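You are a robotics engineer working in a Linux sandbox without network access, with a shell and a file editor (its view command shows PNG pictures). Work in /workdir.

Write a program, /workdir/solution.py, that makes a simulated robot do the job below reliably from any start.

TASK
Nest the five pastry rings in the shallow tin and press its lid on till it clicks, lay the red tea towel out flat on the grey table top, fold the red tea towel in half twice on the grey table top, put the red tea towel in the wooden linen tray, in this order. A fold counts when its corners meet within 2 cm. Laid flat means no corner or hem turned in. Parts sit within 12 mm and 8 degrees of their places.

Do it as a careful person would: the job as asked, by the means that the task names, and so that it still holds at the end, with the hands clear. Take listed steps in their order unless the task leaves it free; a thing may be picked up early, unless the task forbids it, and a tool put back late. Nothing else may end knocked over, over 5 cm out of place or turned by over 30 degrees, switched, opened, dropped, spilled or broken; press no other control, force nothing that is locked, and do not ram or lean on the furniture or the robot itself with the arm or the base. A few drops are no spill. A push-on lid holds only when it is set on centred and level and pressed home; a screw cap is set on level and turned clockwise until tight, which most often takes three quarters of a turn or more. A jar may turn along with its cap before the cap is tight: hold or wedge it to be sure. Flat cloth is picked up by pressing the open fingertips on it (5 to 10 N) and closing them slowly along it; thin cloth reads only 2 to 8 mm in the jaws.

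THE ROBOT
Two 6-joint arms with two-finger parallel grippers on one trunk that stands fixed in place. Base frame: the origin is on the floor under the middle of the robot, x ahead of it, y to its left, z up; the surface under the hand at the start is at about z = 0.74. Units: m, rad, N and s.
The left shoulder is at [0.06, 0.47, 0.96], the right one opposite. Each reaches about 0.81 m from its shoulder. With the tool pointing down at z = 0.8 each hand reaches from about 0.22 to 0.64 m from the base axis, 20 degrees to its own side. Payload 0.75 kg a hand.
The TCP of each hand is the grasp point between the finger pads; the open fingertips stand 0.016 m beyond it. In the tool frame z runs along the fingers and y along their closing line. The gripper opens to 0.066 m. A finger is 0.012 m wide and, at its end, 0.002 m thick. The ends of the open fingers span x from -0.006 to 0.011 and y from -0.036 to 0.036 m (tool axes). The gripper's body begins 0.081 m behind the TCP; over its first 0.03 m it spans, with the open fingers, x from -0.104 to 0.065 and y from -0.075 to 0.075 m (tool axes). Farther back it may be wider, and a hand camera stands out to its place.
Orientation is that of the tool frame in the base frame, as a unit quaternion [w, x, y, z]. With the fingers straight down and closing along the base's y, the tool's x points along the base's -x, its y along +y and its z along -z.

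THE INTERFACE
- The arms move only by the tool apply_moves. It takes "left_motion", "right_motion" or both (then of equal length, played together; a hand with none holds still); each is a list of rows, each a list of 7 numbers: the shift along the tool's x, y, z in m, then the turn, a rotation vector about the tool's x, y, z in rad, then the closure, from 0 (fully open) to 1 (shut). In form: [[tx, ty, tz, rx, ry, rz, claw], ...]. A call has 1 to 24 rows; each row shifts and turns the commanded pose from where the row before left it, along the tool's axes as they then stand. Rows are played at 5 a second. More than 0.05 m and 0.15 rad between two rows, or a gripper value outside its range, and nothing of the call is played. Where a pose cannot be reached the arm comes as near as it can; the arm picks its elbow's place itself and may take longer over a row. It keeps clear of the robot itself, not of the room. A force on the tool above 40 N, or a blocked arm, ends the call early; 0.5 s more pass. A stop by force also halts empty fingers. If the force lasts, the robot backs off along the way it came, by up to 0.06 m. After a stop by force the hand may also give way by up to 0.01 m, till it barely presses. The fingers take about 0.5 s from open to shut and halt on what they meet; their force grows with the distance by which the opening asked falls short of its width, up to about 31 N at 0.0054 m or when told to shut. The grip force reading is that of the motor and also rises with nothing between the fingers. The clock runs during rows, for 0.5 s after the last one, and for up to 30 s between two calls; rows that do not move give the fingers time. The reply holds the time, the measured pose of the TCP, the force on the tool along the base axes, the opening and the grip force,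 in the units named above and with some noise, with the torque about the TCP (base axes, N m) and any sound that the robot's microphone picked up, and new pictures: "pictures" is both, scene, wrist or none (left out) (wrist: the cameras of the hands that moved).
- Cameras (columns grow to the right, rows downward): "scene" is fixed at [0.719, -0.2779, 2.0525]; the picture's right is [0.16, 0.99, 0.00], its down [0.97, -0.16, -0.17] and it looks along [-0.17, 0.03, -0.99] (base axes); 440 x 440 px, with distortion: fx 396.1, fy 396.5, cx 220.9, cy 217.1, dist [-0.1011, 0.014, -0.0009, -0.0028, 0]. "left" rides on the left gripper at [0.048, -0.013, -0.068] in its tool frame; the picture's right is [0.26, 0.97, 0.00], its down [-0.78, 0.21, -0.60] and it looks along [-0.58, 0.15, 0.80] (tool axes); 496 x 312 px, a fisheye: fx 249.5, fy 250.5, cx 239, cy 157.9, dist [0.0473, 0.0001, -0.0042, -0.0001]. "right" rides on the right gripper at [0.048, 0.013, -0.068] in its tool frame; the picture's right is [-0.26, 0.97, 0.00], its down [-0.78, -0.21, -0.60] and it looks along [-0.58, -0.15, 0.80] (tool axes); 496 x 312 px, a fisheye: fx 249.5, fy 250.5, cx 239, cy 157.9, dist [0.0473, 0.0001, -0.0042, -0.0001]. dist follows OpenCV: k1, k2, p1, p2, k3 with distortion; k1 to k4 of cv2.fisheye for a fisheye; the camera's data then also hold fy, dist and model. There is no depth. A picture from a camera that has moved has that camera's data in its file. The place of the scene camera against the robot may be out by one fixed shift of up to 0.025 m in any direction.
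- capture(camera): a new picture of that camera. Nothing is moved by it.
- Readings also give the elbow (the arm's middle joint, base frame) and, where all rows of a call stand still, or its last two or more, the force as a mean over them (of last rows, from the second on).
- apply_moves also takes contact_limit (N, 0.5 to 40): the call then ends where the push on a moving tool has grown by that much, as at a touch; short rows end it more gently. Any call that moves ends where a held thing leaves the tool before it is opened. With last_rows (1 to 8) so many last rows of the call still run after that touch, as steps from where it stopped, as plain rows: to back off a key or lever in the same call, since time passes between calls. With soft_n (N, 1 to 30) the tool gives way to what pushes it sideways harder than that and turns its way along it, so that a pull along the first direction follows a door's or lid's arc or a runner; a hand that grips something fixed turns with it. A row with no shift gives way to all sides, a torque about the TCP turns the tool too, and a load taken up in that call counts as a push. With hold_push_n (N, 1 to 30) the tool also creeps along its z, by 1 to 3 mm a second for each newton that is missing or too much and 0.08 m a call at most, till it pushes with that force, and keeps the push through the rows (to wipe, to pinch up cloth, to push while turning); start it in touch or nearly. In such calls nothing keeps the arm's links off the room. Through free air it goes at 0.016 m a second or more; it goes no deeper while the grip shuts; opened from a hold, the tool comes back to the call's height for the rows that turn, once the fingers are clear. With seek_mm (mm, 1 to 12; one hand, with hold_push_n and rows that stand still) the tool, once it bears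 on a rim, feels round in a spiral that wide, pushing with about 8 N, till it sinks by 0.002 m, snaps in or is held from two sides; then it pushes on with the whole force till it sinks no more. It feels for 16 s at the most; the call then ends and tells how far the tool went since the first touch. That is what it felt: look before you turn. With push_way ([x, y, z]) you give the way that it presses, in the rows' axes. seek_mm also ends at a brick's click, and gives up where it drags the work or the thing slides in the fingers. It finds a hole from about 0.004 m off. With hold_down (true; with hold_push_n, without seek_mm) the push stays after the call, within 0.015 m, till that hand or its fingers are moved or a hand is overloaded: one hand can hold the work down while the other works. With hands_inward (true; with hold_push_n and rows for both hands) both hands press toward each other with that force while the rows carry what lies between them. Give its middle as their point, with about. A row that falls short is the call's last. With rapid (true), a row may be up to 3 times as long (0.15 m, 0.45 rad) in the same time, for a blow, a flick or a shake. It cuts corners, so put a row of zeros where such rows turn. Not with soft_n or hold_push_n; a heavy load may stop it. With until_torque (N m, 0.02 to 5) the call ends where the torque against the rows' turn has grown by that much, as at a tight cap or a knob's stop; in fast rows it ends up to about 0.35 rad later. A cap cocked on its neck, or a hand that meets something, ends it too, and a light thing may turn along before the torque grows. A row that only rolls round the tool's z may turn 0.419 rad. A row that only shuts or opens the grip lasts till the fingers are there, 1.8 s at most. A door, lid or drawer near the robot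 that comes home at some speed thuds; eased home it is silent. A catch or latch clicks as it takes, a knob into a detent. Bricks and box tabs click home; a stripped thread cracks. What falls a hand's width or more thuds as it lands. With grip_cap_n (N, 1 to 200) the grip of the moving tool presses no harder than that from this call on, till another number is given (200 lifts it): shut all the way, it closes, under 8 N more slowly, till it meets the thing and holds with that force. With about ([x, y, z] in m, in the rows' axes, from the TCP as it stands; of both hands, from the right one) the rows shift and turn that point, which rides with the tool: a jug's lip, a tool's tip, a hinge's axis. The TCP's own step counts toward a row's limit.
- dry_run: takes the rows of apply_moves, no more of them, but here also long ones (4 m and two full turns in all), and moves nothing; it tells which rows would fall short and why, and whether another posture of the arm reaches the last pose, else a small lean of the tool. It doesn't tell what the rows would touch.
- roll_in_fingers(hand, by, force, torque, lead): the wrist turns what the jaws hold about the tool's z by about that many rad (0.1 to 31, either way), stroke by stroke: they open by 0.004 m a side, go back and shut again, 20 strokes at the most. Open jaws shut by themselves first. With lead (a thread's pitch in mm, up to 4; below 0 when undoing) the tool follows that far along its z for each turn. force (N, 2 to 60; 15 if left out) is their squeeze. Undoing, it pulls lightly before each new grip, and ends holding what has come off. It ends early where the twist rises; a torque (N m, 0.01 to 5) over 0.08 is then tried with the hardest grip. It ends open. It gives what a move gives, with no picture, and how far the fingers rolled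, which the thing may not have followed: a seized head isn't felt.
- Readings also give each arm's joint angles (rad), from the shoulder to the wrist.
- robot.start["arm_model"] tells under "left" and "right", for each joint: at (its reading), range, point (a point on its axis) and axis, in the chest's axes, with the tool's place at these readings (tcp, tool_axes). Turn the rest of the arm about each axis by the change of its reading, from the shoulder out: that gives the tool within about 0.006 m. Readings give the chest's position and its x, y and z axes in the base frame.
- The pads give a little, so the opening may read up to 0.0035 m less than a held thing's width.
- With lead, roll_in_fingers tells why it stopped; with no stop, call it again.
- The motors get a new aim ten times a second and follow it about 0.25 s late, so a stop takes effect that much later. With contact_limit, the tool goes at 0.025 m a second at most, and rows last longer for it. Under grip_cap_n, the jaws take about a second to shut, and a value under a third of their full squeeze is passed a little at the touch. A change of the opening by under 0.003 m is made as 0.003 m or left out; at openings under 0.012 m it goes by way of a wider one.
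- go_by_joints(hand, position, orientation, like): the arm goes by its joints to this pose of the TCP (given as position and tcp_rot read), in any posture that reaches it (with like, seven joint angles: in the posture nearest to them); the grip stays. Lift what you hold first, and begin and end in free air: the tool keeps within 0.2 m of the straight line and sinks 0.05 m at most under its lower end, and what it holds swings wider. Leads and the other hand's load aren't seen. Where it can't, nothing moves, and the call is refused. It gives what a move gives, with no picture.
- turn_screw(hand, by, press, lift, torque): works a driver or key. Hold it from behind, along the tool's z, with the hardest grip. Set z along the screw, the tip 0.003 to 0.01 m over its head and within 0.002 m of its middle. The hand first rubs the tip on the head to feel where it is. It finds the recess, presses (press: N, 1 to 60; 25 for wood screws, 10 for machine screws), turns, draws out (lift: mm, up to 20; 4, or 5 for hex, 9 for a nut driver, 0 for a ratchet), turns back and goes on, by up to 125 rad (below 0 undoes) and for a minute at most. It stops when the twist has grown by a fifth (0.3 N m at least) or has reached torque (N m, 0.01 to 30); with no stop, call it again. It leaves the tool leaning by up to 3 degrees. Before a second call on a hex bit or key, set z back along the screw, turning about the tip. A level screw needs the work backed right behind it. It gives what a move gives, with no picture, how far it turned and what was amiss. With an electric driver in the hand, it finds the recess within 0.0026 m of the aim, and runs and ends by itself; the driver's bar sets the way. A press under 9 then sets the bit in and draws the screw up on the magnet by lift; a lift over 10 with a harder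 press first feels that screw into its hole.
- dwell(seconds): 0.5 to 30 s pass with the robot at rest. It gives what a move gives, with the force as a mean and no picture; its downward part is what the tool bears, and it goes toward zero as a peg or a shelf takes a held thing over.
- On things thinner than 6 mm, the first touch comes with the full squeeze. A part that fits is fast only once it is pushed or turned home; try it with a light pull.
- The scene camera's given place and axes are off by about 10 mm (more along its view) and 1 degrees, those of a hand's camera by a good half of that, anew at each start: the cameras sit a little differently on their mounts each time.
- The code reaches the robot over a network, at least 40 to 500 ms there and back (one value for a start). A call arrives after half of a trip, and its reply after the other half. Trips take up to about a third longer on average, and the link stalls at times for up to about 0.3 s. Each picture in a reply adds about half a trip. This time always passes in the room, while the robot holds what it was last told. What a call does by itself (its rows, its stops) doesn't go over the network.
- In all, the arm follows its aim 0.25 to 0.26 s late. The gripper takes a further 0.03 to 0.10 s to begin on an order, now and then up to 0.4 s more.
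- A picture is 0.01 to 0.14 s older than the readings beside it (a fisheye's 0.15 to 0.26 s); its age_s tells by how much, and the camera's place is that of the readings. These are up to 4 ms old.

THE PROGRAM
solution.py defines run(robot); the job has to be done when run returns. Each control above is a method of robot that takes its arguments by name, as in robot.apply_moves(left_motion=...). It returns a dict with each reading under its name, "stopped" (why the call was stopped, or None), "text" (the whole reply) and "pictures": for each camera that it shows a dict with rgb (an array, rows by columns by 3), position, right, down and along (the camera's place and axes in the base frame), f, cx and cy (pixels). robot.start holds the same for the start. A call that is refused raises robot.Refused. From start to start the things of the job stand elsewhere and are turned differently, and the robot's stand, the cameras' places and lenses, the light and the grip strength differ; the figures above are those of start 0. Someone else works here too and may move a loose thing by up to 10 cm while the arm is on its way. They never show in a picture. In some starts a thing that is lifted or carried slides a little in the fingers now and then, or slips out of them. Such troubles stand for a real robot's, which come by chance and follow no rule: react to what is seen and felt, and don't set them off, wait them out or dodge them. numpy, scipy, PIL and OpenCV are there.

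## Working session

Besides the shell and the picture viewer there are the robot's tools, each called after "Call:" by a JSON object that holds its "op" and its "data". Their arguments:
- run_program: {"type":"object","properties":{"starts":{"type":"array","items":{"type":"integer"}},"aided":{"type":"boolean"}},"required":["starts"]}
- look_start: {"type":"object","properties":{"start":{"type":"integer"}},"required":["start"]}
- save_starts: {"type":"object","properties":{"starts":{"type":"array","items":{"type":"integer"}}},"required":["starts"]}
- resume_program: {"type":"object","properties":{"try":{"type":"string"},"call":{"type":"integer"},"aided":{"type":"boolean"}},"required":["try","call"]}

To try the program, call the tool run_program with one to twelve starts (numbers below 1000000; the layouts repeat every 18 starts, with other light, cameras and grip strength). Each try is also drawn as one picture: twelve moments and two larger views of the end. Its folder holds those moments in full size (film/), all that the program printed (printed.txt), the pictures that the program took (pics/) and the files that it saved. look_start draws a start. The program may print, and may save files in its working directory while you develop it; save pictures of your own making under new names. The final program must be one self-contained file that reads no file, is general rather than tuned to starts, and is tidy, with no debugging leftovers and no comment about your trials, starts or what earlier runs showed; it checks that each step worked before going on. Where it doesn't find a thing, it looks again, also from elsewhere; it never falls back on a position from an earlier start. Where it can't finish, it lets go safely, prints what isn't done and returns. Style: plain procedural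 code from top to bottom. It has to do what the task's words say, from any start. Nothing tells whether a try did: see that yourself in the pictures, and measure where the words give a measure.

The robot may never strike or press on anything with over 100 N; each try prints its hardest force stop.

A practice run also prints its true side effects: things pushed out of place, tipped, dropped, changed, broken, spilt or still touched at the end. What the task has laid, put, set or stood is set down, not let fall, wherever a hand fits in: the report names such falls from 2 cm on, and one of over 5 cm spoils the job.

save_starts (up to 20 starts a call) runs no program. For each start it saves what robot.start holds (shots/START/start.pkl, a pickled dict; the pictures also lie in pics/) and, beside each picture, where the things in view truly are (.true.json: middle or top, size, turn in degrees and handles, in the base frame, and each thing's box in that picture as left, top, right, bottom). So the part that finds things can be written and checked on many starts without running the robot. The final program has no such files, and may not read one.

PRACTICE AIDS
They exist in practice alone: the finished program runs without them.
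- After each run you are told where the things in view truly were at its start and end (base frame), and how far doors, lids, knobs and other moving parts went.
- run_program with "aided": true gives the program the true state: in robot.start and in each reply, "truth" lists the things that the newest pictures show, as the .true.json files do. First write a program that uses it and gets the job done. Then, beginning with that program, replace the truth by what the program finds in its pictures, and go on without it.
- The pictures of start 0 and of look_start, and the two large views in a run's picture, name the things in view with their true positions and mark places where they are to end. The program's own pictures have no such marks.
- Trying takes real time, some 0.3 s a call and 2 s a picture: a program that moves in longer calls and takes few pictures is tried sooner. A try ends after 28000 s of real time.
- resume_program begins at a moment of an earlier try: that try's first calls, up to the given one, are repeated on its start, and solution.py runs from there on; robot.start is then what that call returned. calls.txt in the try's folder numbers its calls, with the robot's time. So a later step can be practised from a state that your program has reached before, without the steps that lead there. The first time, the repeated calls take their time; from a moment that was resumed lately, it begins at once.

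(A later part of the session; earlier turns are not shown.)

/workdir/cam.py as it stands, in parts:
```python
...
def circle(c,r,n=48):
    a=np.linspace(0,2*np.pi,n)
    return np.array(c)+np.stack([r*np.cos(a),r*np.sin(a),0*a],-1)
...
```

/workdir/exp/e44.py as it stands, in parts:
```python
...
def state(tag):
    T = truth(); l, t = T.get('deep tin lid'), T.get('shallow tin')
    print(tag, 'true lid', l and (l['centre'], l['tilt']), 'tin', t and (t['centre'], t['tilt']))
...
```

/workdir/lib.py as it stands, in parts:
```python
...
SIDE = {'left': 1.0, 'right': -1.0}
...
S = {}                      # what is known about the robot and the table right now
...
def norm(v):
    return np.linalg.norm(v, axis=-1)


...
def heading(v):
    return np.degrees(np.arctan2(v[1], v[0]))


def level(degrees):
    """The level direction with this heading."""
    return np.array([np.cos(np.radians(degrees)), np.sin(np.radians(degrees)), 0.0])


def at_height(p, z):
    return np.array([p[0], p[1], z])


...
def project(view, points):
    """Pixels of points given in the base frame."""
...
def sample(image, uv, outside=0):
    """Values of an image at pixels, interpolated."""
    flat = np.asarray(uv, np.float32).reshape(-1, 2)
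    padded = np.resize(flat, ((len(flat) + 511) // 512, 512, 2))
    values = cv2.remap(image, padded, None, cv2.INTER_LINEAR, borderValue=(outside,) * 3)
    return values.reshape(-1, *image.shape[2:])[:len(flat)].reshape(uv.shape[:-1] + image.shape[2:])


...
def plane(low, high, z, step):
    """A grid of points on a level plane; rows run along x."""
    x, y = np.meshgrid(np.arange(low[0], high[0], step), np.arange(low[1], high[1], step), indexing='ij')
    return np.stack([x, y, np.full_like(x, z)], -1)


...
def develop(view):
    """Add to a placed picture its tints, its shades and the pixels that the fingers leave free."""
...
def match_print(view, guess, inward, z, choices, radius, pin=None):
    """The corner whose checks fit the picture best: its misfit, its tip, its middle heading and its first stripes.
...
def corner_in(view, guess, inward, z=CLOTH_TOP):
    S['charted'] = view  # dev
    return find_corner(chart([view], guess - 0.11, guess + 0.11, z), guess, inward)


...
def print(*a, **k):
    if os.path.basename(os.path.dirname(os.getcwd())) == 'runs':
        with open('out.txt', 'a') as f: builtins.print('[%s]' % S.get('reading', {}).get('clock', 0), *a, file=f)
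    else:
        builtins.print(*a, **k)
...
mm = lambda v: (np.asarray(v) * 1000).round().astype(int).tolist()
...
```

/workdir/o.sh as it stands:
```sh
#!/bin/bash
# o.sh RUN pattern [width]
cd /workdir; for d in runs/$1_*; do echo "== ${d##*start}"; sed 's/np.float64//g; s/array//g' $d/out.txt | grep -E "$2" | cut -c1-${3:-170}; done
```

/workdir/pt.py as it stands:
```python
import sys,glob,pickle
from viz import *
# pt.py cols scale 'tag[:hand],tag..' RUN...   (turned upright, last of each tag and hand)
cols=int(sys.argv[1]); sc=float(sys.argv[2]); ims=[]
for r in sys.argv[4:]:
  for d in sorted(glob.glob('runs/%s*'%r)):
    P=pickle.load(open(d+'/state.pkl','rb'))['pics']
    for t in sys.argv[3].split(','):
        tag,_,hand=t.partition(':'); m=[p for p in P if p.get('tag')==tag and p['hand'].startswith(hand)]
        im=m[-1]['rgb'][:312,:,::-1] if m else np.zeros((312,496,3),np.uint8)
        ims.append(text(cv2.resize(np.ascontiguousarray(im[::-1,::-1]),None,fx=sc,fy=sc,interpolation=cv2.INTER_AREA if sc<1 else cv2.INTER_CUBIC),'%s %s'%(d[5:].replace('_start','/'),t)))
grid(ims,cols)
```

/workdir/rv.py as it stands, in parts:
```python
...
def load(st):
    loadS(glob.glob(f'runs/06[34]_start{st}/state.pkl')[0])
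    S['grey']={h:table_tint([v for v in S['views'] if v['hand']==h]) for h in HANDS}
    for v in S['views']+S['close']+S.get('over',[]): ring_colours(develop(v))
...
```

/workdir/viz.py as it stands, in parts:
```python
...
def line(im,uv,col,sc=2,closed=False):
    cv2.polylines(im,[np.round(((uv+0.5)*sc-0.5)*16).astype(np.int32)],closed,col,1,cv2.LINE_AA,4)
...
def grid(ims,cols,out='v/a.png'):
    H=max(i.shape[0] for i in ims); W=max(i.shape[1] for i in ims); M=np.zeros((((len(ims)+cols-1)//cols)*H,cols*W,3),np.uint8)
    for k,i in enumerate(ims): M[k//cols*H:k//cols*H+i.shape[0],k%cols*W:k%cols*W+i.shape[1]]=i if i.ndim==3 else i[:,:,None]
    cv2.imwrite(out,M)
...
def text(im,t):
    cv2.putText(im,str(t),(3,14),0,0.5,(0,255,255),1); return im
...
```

View /workdir/v/a.png

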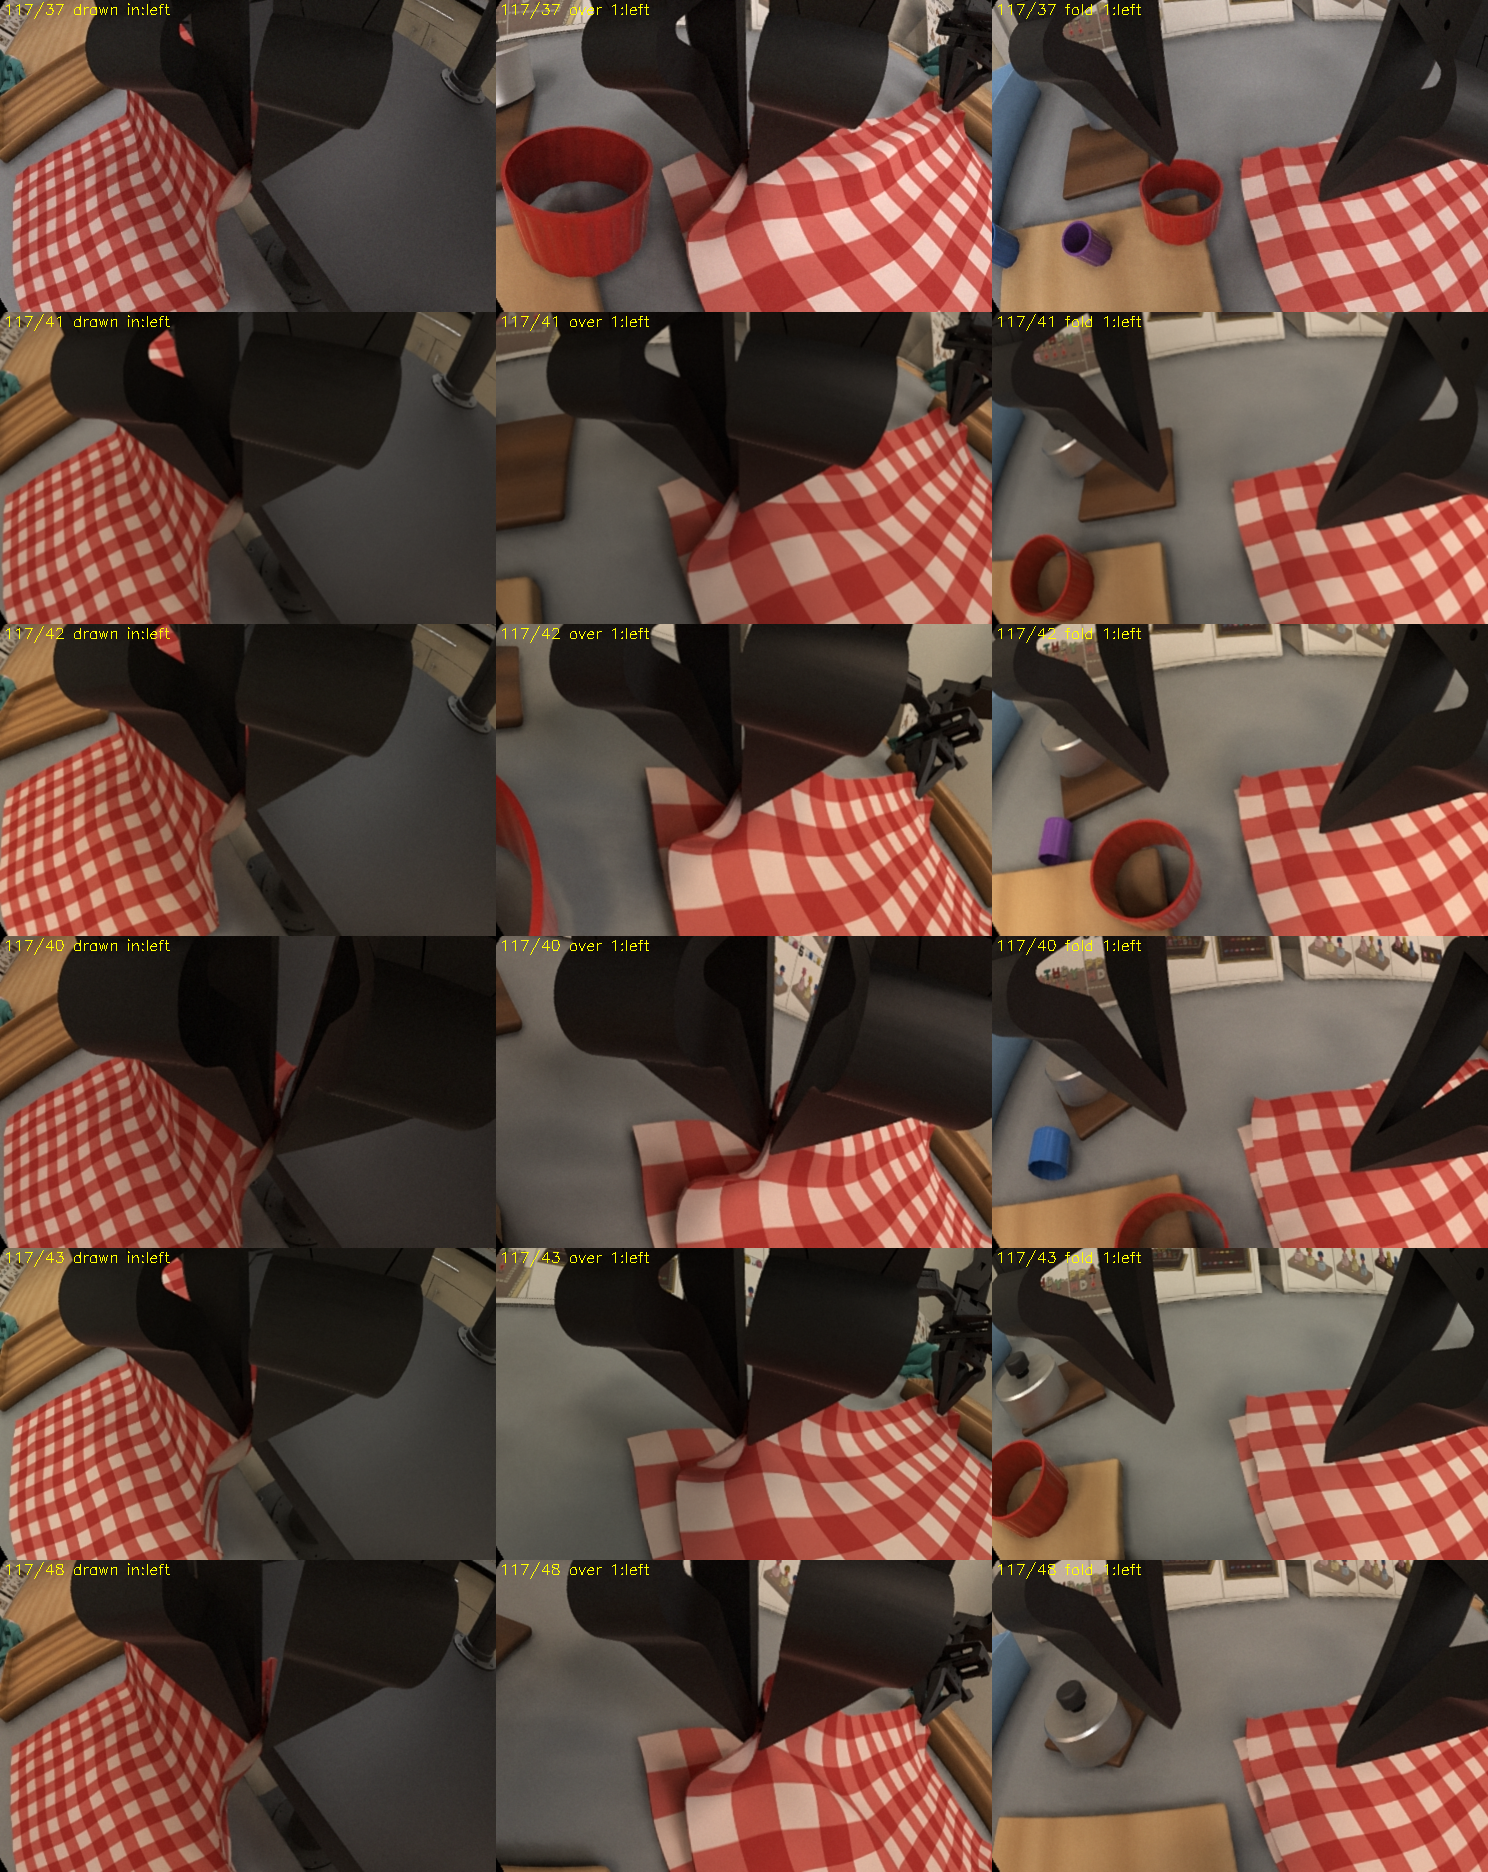

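```bash
cd /workdir && python3 pt.py 3 1.0 'half over fold 1:left,down fold 1 0:left,after 1:left' 118_start40 118_start41 118_start42 118_start44 118_start46 118_start47; cat t118.py
```

```text
import sys,glob,pickle
from viz import *
# t118.py RUN hand fold starts..: rectified 'down' pictures with the fits
ims=[]; size=0.11; step=size*2/380
for s in sys.argv[4:]:
    st=pickle.load(open('runs/%s_start%s/state.pkl'%(sys.argv[1],s),'rb'))
    for k in range(4):
        m=[p for p in st['pics'] if p.get('tag')=='down fold %s %d'%(sys.argv[3],k) and p['hand'].startswith(sys.argv[2])]
        if not m: ims.append(np.zeros((380,380,3),np.uint8)); continue
        v=m[-1]; pr=min(st['pairs'],key=lambda q:abs(q[1]-v['clock'])); c=pr[2]; mid=v['pin']
        G=plane(mid-size,mid+size-1e-9,v['pin'][2],step)[:380,:380]; im=np.ascontiguousarray(sample(v['rgb'],project(v,G))[::-1,::-1,::-1])
        px=lambda q: tuple(int(x) for x in (379-((q[:2]-G[0,0,:2])/step))[::-1])
        for n,q in zip('ABCD',c):
            q=on_plane(v,project(v,q),v['pin'][2]); cv2.circle(im,px(q),2,(255,255,0),-1); cv2.putText(im,n,(px(q)[0]+3,px(q)[1]-3),0,0.4,(255,255,0),1)
        cv2.circle(im,px(v['pin']),3,(0,255,0),-1); cv2.circle(im,px(v['above'][1]),3,(255,0,255),-1); cv2.circle(im,px(v['below'][1]),3,(255,0,0),-1)
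        ims.append(text(im,'%s %d %.3f'%(s,k,v['above'][0])))
grid(ims,4)
```

View /workdir/v/a.png

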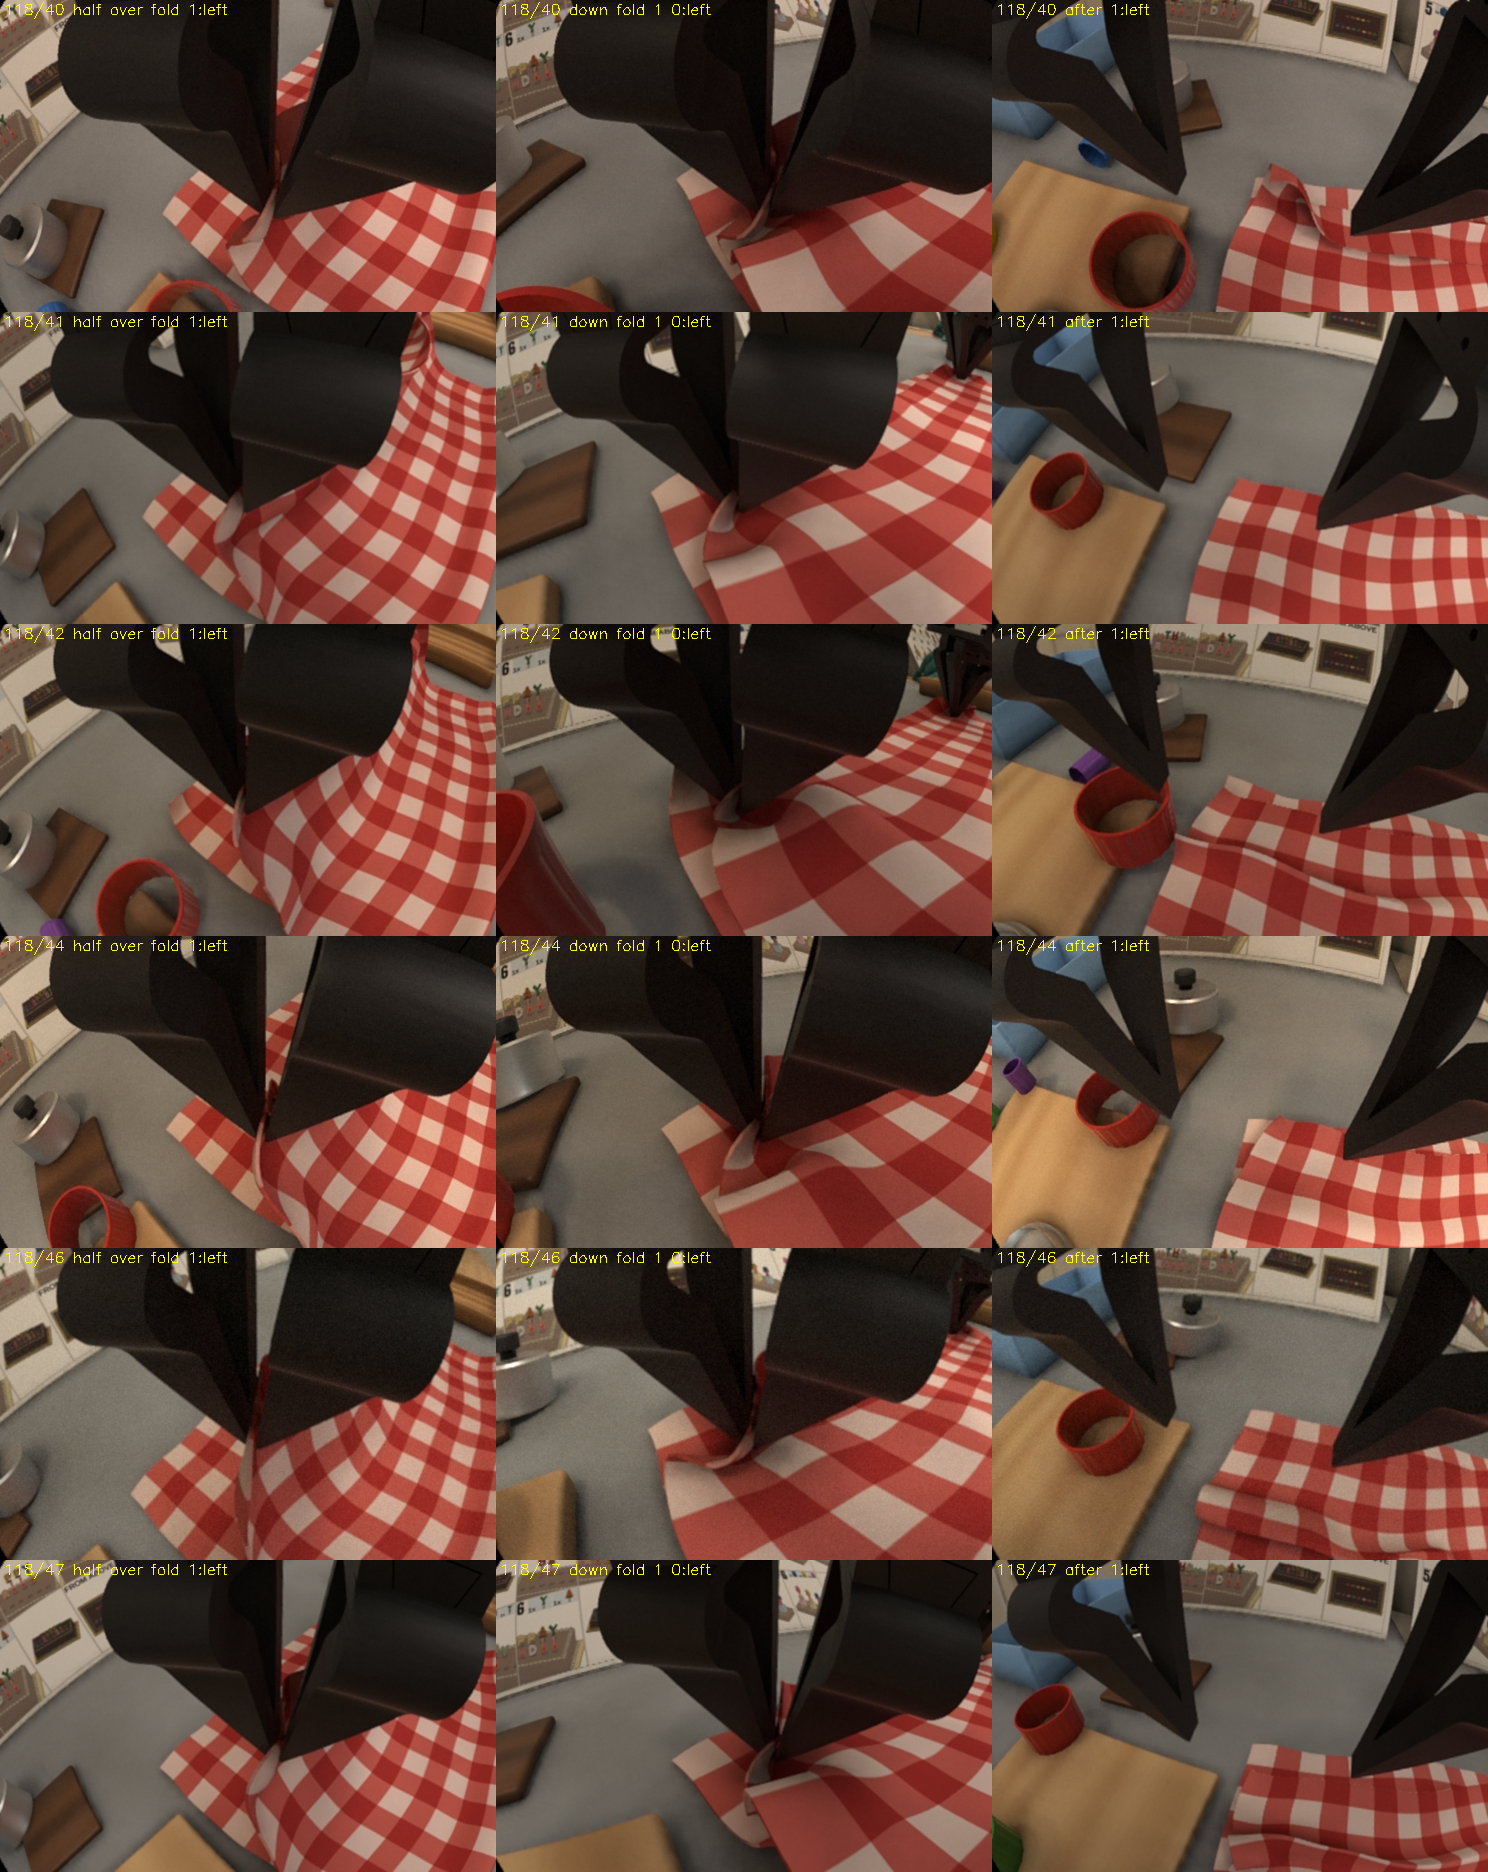

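```bash
cd /workdir && cat > t120.py <<'E'
import sys,glob,pickle
from viz import *
import lib
ims=[]; size=0.09; step=size*2/360
for d in sorted(glob.glob('runs/117_start*')):
    st=pickle.load(open(d+'/state.pkl','rb')); lib.S.update(st)
    m=[p for p in st['pics'] if p.get('tag')=='over 1' and p['hand']=='left']
    if not m: continue
    v=m[-1]; P={p[0]:p for p in st['pairs'][::-1]}
    over,rel=P['over'],P['released 1']; pin=over[3]['left']
    mid=pin+[-0.02,-0.01,0]
    G=plane(mid-size,mid+size-1e-9,0.745,step)[:360,:360]
    G[...,2]=0.745+(pin[2]-0.745)*np.clip(1-norm((G-pin)[...,:2])/0.09,0,1)
    im=np.ascontiguousarray(sample(v['rgb'],project(v,G))[::-1,::-1,::-1])
    px=lambda q: tuple(int(x) for x in (359-((q[:2]-G[0,0,:2])/step))[::-1])
    A=rel[2][0]
    for k in range(8):
        cv2.line(im,px(A-[k*0.0195,0,0]),px(A-[k*0.0195,0.14,0]),(255,255,0),1); cv2.line(im,px(A-[0,k*0.0195,0]),px(A-[0.14,k*0.0195,0]),(255,255,0),1)
    cv2.circle(im,px(pin),3,(0,255,0),-1); cv2.circle(im,px(rel[2][3]),3,(255,0,0),-1)
    ims.append(text(im,'%s %s z %d'%(d[-2:],mm(A-pin)[:2],1000*(pin[2]-0.74))))
grid(ims,3)
E
python3 t120.py
```

```text
(no output)
```

View /workdir/v/a.png

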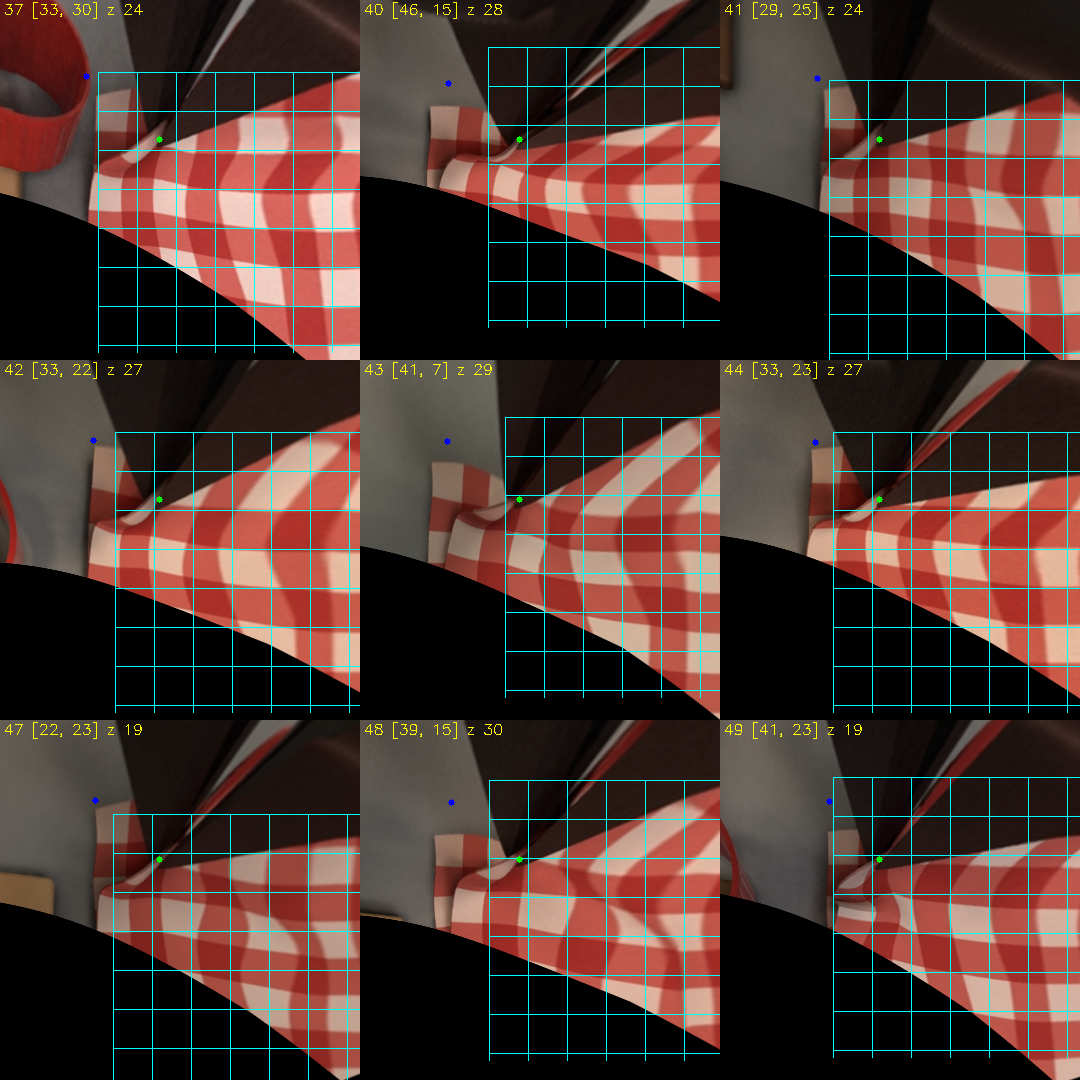

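```bash
cd /workdir && cat > t121.py <<'E'
import sys,glob,pickle
from viz import *
import lib
for hand,k,j,stripes in (('left',0,3,[(0.5,0.5)]),('right',1,2,[(0,0.5)])):
  rows=[]
  for d in sorted(glob.glob('runs/117_start*')):
    st=pickle.load(open(d+'/state.pkl','rb')); lib.S.update(st)
    P={p[0]:p for p in st['pairs'][::-1]}
    if 'over' not in P: continue
    over,rel=P['over'],P['released 1']; pin=over[3][hand]; fin=P.get('FOLD1',rel)
    out=[]
    for tag in ('hover 1','over 1'):
        v=develop([p for p in st['pics'] if p.get('tag')==tag and p['hand']==hand][0])
        ahead=heading(over[2][3]-over[2][2])-90
        f=match_print(v,at_height(over[2][j],0.743),ahead-135*SIDE[hand],0.743,stripes if hand=='left' else [(0,0.5),(0.5,0)],0.022)
        out.append(f)
    e=rel[2][k]-rel[2][j]; e2=fin[2][k]-fin[2][j]
    print(d[-2:],hand,'hover %.3f'%out[0][0],mm(out[0][1]-over[2][j])[:2],'over %.3f'%out[1][0],mm(out[1][1]-over[2][j])[:2],'D-pin',mm(out[1][1]-pin),'miss',mm(e),'tail',mm(e+out[1][1]-pin)[:2],'by hover',mm(e+out[0][1]-pin)[:2],'final tail',mm(e2+out[1][1]-pin)[:2], 'Dz',mm(over[2][j][2]))
E
python3 t121.py
```

```text
37 left hover 0.197 [6, -13] over 0.245 [19, -17] D-pin [50, 17, -22] miss [2, -6, 11] tail [52, 11] by hover [39, 15] final tail [52, 13] Dz 741
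40 left hover 0.060 [1, 8] over 0.073 [2, 8] D-pin [30, 42, -26] miss [18, -20, 12] tail [48, 22] by hover [47, 22] final tail [49, 22] Dz 744
41 left hover 0.070 [7, -2] over 0.120 [11, 0] D-pin [40, 30, -22] miss [-1, -6, 14] tail [39, 24] by hover [35, 22] final tail [41, 27] Dz 744
42 left hover 0.099 [9, -3] over 0.094 [8, -3] D-pin [37, 29, -24] miss [4, -11, 14] tail [41, 18] by hover [42, 18] final tail [42, 21] Dz 746
43 left hover 0.082 [7, 7] over 0.093 [9, 7] D-pin [38, 42, -26] miss [12, -29, 17] tail [50, 13] by hover [48, 13] final tail [55, 23] Dz 741
44 left hover 0.065 [8, -2] over 0.093 [8, -1] D-pin [36, 31, -24] miss [5, -9, 11] tail [41, 22] by hover [41, 21] final tail [40, 22] Dz 741
47 left hover 0.066 [8, 0] over 0.089 [10, -3] D-pin [39, 28, -16] miss [-7, -9, 16] tail [32, 19] by hover [30, 22] final tail [34, 21] Dz 741
48 left hover 0.052 [-2, 7] over 0.072 [0, 7] D-pin [28, 40, -28] miss [11, -19, 15] tail [39, 21] by hover [37, 21] final tail [40, 25] Dz 741
49 left hover 0.100 [2, -3] over 0.113 [-4, -3] D-pin [25, 21, -16] miss [12, -2, 8] tail [37, 19] by hover [43, 19] final tail [37, 19] Dz 741
37 right hover 0.054 [1, -6] over 0.065 [2, -5] D-pin [31, -39, -29] miss [-9, 21, 10] tail [22, -18] by hover [21, -19] final tail [32, -29] Dz 743
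40 right hover 0.093 [3, 1] over 0.099 [4, 1] D-pin [32, -31, -27] miss [-11, 8, 20] tail [21, -23] by hover [20, -23] final tail [26, -26] Dz 741
41 right hover 0.078 [5, -3] over 0.083 [5, -4] D-pin [35, -30, -28] miss [-15, 16, 9] tail [20, -14] by hover [20, -13] final tail [25, -20] Dz 745
42 right hover 0.083 [7, 0] over 0.090 [7, 0] D-pin [37, -33, -30] miss [-9, 16, 13] tail [28, -17] by hover [28, -17] final tail [39, -29] Dz 745
43 right hover 0.082 [11, 7] over 0.091 [11, 6] D-pin [43, -26, -25] miss [-18, 4, 12] tail [25, -22] by hover [25, -21] final tail [35, -35] Dz 743
44 right hover 0.091 [5, -2] over 0.098 [8, -3] D-pin [39, -32, -24] miss [-30, 28, 7] tail [9, -4] by hover [6, -3] final tail [10, -3] Dz 744
47 right hover 0.076 [8, -2] over 0.081 [7, -2] D-pin [35, -29, -24] miss [-19, 17, 9] tail [16, -12] by hover [17, -12] final tail [17, -13] Dz 746
48 right hover 0.082 [4, 3] over 0.095 [4, 2] D-pin [34, -28, -27] miss [-16, 10, 14] tail [18, -18] by hover [18, -17] final tail [22, -24] Dz 745
49 right hover 0.068 [-3, -4] over 0.077 [-3, -4] D-pin [28, -34, -23] miss [2, 23, 14] tail [30, -11] by hover [30, -11] final tail [30, -11] Dz 741
```

```bash
cd /workdir && python3 - <<'E'
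import glob,pickle,numpy as np
mm=lambda v:(np.asarray(v)*1000).round().astype(int).tolist()
for r,tags in (('117',('drawn in','hover 1','over')),('118',('drawn in','half over','down'))):
  for d in sorted(glob.glob('runs/%s_start*'%r)):
    st=pickle.load(open(d+'/state.pkl','rb')); L=st.get('pairs',[])
    for i,p in enumerate(L):
        if p[0]=='drawn in' and i+2<len(L):
            a,b,c=L[i:i+3]
            print(d[5:],p[1],'tips',mm(a[3]['left'])[0],mm(a[3]['right'])[0],'D',mm(a[2][3])[:2],mm(b[2][3]-a[2][3])[:2],mm(c[2][3]-a[2][3])[:2],'C',mm(a[2][2])[:2],mm(b[2][2]-a[2][2])[:2],mm(c[2][2]-a[2][2])[:2], 'tips at half', mm(b[3]['right']-b[2][2 if p[1]<280 else 3]), 'down', mm(c[3]['right']-c[2][2 if p[1]<280 else 3]))
E
python3 pt.py 4 0.75 'half over fold 2:right,down fold 2 0:right,opened fold 2:right,after 2:right' 118_start40 118_start41 118_start42 118_start46 118_start47 118_start48 118_start49
```

```text
117_start37 175.2 tips 215 215 D [534, 52] [0, 0] [1, -1] C [545, -299] [0, 0] [0, 0] tips at half [-55, 35, 44] down [-29, 34, 29]
117_start40 197.5 tips 209 215 D [535, 37] [0, 0] [0, 0] C [539, -314] [0, 0] [0, 0] tips at half [-50, 35, 47] down [-28, 32, 29]
117_start41 178.2 tips 215 215 D [544, 84] [0, 0] [1, 0] C [561, -265] [0, 0] [0, 0] tips at half [-54, 28, 41] down [-30, 26, 26]
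117_start42 176.2 tips 212 214 D [539, 30] [0, 0] [1, 0] C [541, -320] [0, 0] [0, 0] tips at half [-51, 36, 44] down [-30, 33, 28]
117_start43 176.8 tips 214 216 D [543, 0] [-1, 0] [-1, 0] C [537, -350] [1, 0] [2, 0] tips at half [-54, 35, 45] down [-32, 32, 25]
117_start44 269.5 tips 215 219 D [532, 63] [0, 0] [0, 0] C [540, -288] [0, 0] [3, 0] tips at half [-50, 32, 39] down [-31, 29, 23]
117_start47 179.3 tips 217 212 D [540, 41] [0, 0] [0, 0] C [557, -307] [0, 0] [0, 0] tips at half [-53, 27, 39] down [-28, 27, 21]
117_start48 186.5 tips 216 215 D [539, 47] [0, 1] [0, 1] C [555, -301] [0, 0] [0, -1] tips at half [-50, 29, 44] down [-30, 30, 25]
117_start49 316.7 tips 213 215 D [553, 51] [0, 0] [-1, 0] C [554, -300] [0, 0] [0, -1] tips at half [-51, -320, 43] down [-29, -322, 25]
118_start40 182.6 tips 213 216 D [544, 56] [0, 0] [2, -7] C [551, -295] [0, 0] [11, 1] tips at half [-108, 34, 86] down [-45, 39, 2]
118_start40 342.1 tips 213 248 D [483, -198] [0, 0] [-6, -2] C [248, -209] [137, 23] [189, 38] tips at half [-91, 17, 87] down [-33, 34, 2]
118_start41 170.6 tips 214 221 D [543, 98] [-1, 0] [0, 0] C [567, -252] [0, 0] [1, 0] tips at half [-118, 17, 85] down [-33, 29, 0]
118_start41 347.4 tips 222 271 D [499, -186] [0, 0] [-5, -4] C [268, -204] [139, 48] [191, 31] tips at half [-85, 26, 88] down [-28, 12, 4]
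118_start42 170.0 tips 215 216 D [525, 34] [1, 0] [-1, -1] C [542, -308] [0, 0] [-1, 2] tips at half [-97, 44, 85] down [-23, 30, 1]
118_start42 292.9 tips 217 278 D [504, -186] [0, 0] [-1, -8] C [276, -229] [139, 51] [195, 74] tips at half [-85, 3, 71] down [-27, 34, -6]
118_start44 197.6 tips 215 225 D [537, 83] [0, 0] [-9, 1] C [554, -268] [0, 0] [-3, -1] tips at half [-99, 42, 88] down [-29, 30, 3]
118_start46 211.7 tips 217 214 D [534, 45] [0, 0] [1, 4] C [547, -305] [0, 0] [-2, 1] tips at half [-104, 13, 82] down [-33, 31, 0]
118_start46 342.4 tips 218 257 D [496, -237] [0, 0] [-15, -1] C [259, -254] [142, 33] [216, 76] tips at half [-91, 13, 89] down [0, 57, 5]
118_start47 179.2 tips 215 225 D [542, 52] [0, 0] [-12, 2] C [551, -299] [0, 0] [0, 0] tips at half [-96, 28, 79] down [-30, 29, -2]
118_start47 351.9 tips 215 257 D [493, -206] [0, 0] [-14, -1] C [248, -229] [142, 43] [196, 49] tips at half [-94, 14, 87] down [-25, 20, 4]
118_start48 202.8 tips 227 213 D [568, 34] [-1, 0] [13, -12] C [561, -316] [0, 0] [14, 2] tips at half [-128, 29, 72] down [-48, 36, -3]
118_start48 353.9 tips 219 263 D [509, -215] [0, 0] [10, 8] C [258, -229] [140, 39] [193, 30] tips at half [-106, 24, 84] down [-62, 7, 1]
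118_start49 227.6 tips 217 216 D [545, 73] [0, 0] [16, -11] C [558, -276] [0, 0] [-5, -2] tips at half [-115, 41, 86] down [-36, 31, 2]
118_start49 371.8 tips 210 245 D [494, -194] [2, 0] [8, 0] C [249, -224] [137, 25] [190, 53] tips at half [-112, -14, 74] down [-63, 14, 3]
```

View /workdir/v/a.png

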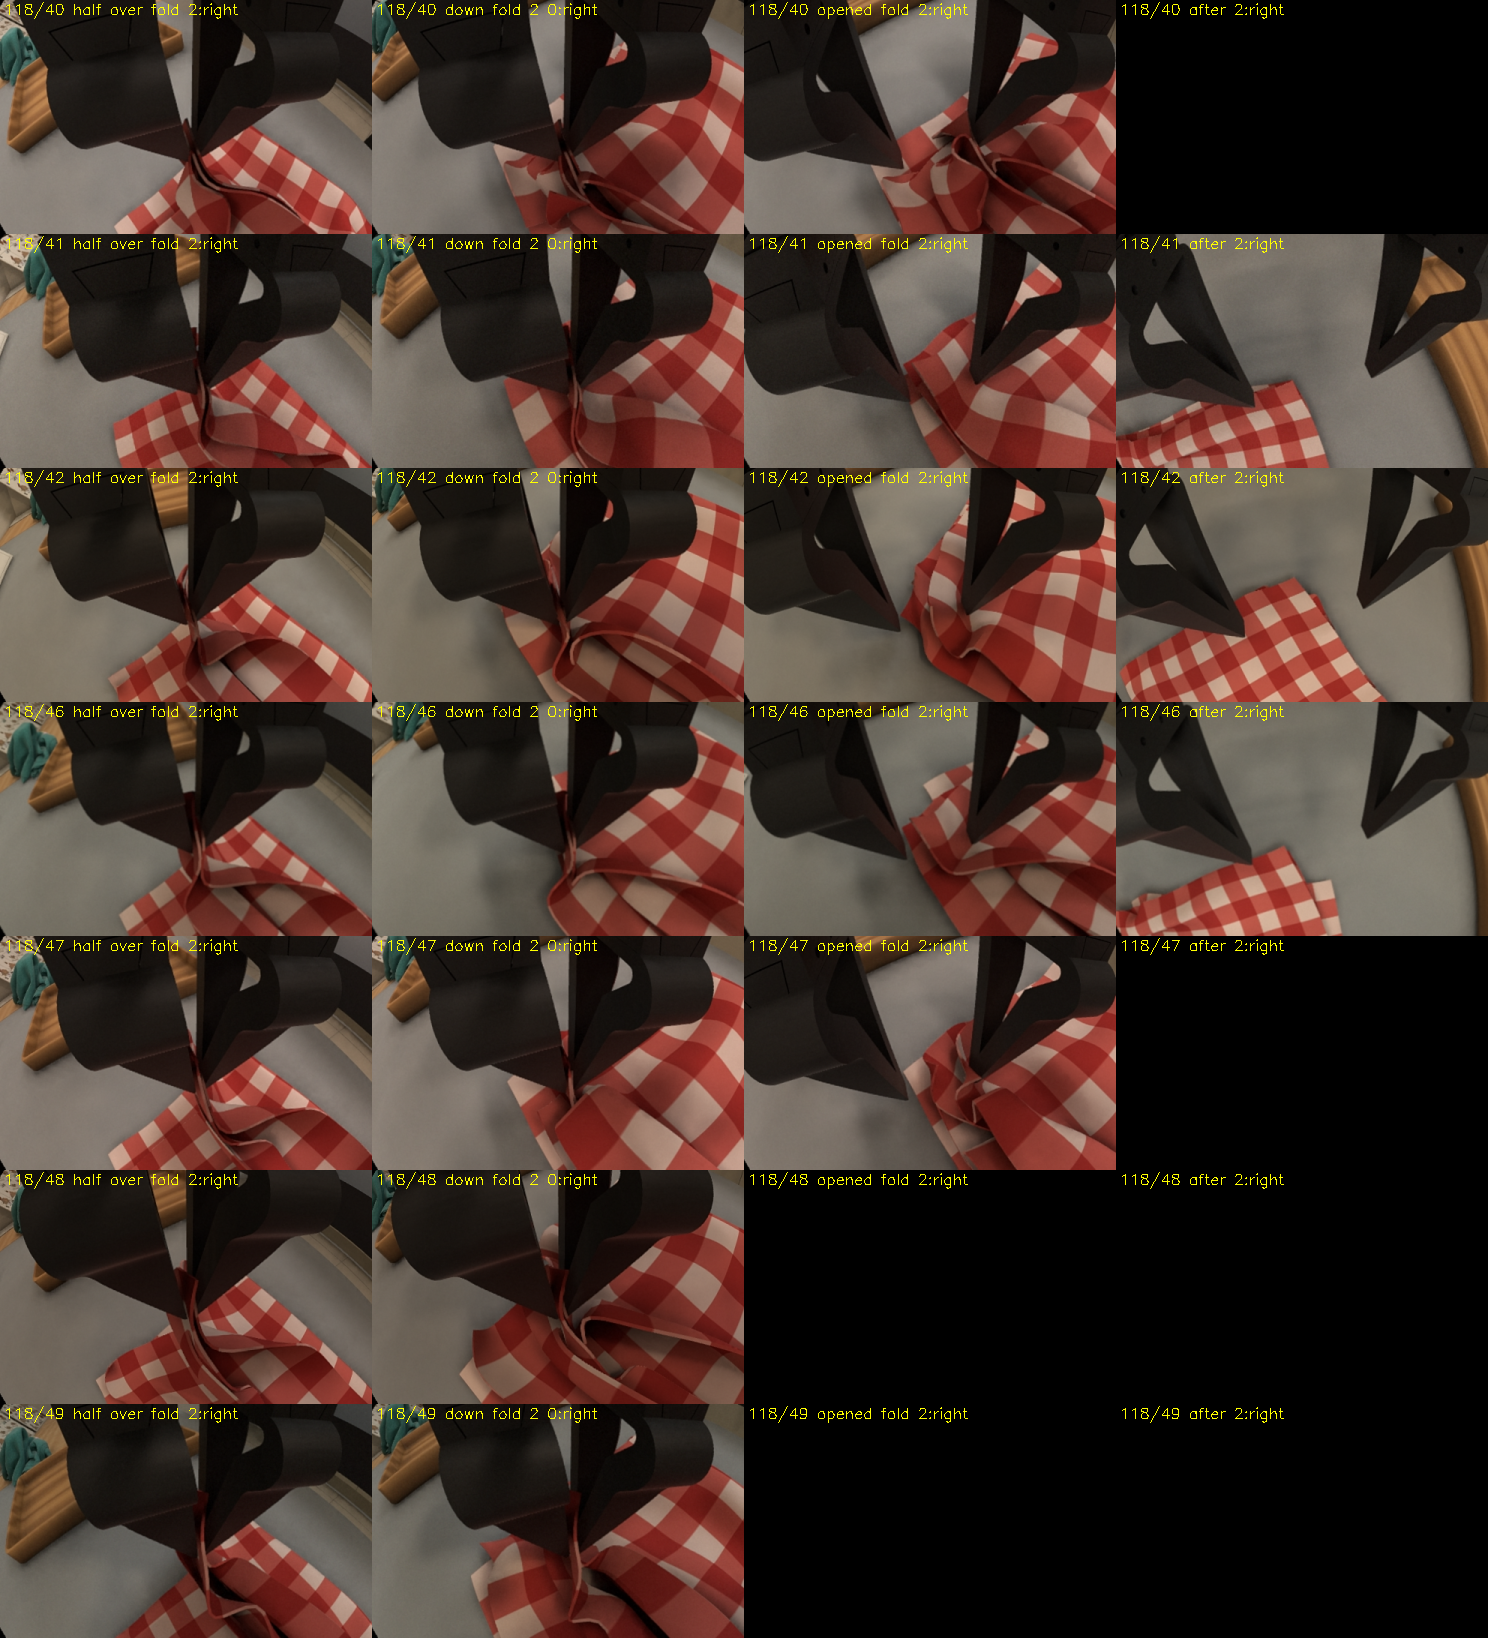

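```bash
cd /workdir && ./o.sh 117 'slack' 200 | head -24; cat > t122.py <<'E'
import sys,glob,pickle
from viz import *
import lib
ims=[]
for d in sorted(glob.glob('runs/%s_start*'%sys.argv[1])):
    st=pickle.load(open(d+'/state.pkl','rb')); lib.S.update(st)
    m=[p for p in st['pics'] if p.get('tag')=='half over fold 2' and p['hand']=='right']
    if not m: continue
    v=develop(m[0]); pr=min(st['pairs'],key=lambda q:abs(q[1]-v['clock'])); c=pr[2]
    ahead=heading(pr[3]['left']-pr[3]['right'])-90
    guess=at_height(pr[3]['right']+0.095*level(ahead)+0.03*level(ahead-90),0.745)
    lib.S['charts']=[]
    tip,way,sc=corner_in(v,guess,ahead+135,0.745)
    f=match_print(v,guess,ahead+135,0.745,[(0.5,0),(0,0.5)],0.04)
    print(d[-2:],'ahead %.0f'%ahead,'guess-D',mm(guess-c[3])[:2],'outline-D',mm(tip-c[3])[:2],round(way-ahead),'%.2f'%sc,'print-D',mm(f[1]-c[3])[:2],'%.3f'%f[0],f[3],'A-D',mm(c[0]-c[3]))
    ims.append(text(cv2.resize(lib.S['charts'][-1],(400,400)),d[-2:]))
grid(ims,4)
E
python3 t122.py 118
```

```text
== 37
[175.2] left slack [0.65, 0.47, 0.23, 0.13, 0.13, 0.12] z [ 0.0738 -0.2995 -0.9513]
[175.2] right slack [0.91, 0.86, 0.8, 0.61, 0.51, 0.41] z [-0.1266  0.1189 -0.9848]
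[203.8] turn slack [0.1, 0.32]
[250.5] left slack [0.38, 0.51, 0.46, 0.39, 0.34]
[250.5] right slack [0.68, 0.2, 0.1, 0.17, 0.25]
== 40
[197.5] left slack [0.65, 0.47, 0.18, 0.18, 0.14, 0.19] z [ 0.0345 -0.5693 -0.8214]
[197.5] right slack [0.9, 0.84, 0.66, 0.41, 0.26, 0.17] z [-0.4428  0.5547 -0.7044]
[230.0] turn slack [0.1, 0.35]
[307.5] left slack [0.31, 0.42, 0.47, 0.43, 0.38]
[307.5] right slack [0.72, 0.25, 0.15, 0.23, 0.3]
== 41
[178.2] left slack [0.74, 0.56, 0.34, 0.24, 0.22, 0.2] z [ 0.079  -0.2981 -0.9513]
[178.2] right slack [0.94, 0.91, 0.73, 0.53, 0.42, 0.32] z [-0.1286  0.1167 -0.9848]
[210.1] turn slack [0.1, 0.2]
[259.7] left slack [0.35, 0.49, 0.48, 0.4, 0.36]
[259.7] right slack [0.69, 0.22, 0.11, 0.18, 0.26]
== 42
[176.2] left slack [0.61, 0.42, 0.24, 0.21, 0.17, 0.14] z [ 0.0313 -0.5695 -0.8214]
[176.2] right slack [0.91, 0.9, 0.65, 0.4, 0.25, 0.16] z [-0.4397  0.5572 -0.7044]
[208.4] turn slack [0.1, 0.33]
[255.0] left slack [0.33, 0.46, 0.51, 0.46, 0.42]
[255.0] right slack [0.63, 0.29, 0.19, 0.22, 0.28]
40 ahead 11 guess-D [8, 5] outline-D [-8, 3] 135 0.55 print-D [-16, 1] 0.082 (0.5, 0) A-D [-16, 58, 8]
41 ahead 15 guess-D [14, 22] outline-D [7, -13] 122 0.91 print-D [11, -12] 0.046 (0, 0.5) A-D [0, -5, 10]
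42 ahead 18 guess-D [15, 4] outline-D [6, -12] 127 0.68 print-D [47, 11] 0.115 (0.5, 0) A-D [-8, 10, 2]
44 ahead 14 guess-D [-138, -34] outline-D [-184, -29] 42 0.72 print-D [-178, -74] 0.151 (0, 0.5) A-D [-23, -4, 16]
46 ahead 12 guess-D [8, 3] outline-D [-1, -4] 132 0.70 print-D [-18, -8] 0.117 (0.5, 0) A-D [-9, 27, 8]
47 ahead 13 guess-D [5, 6] outline-D [4, -3] 132 0.63 print-D [-13, -7] 0.077 (0.5, 0) A-D [-10, 28, 9]
48 ahead 14 guess-D [-6, 19] outline-D [1, 4] 142 0.70 print-D [-9, -7] 0.091 (0, 0.5) A-D [-27, 0, 17]
49 ahead 9 guess-D [-13, -28] outline-D [-37, -17] 143 0.55 print-D [-11, -10] 0.107 (0, 0.5) A-D [-14, -8, 2]
```

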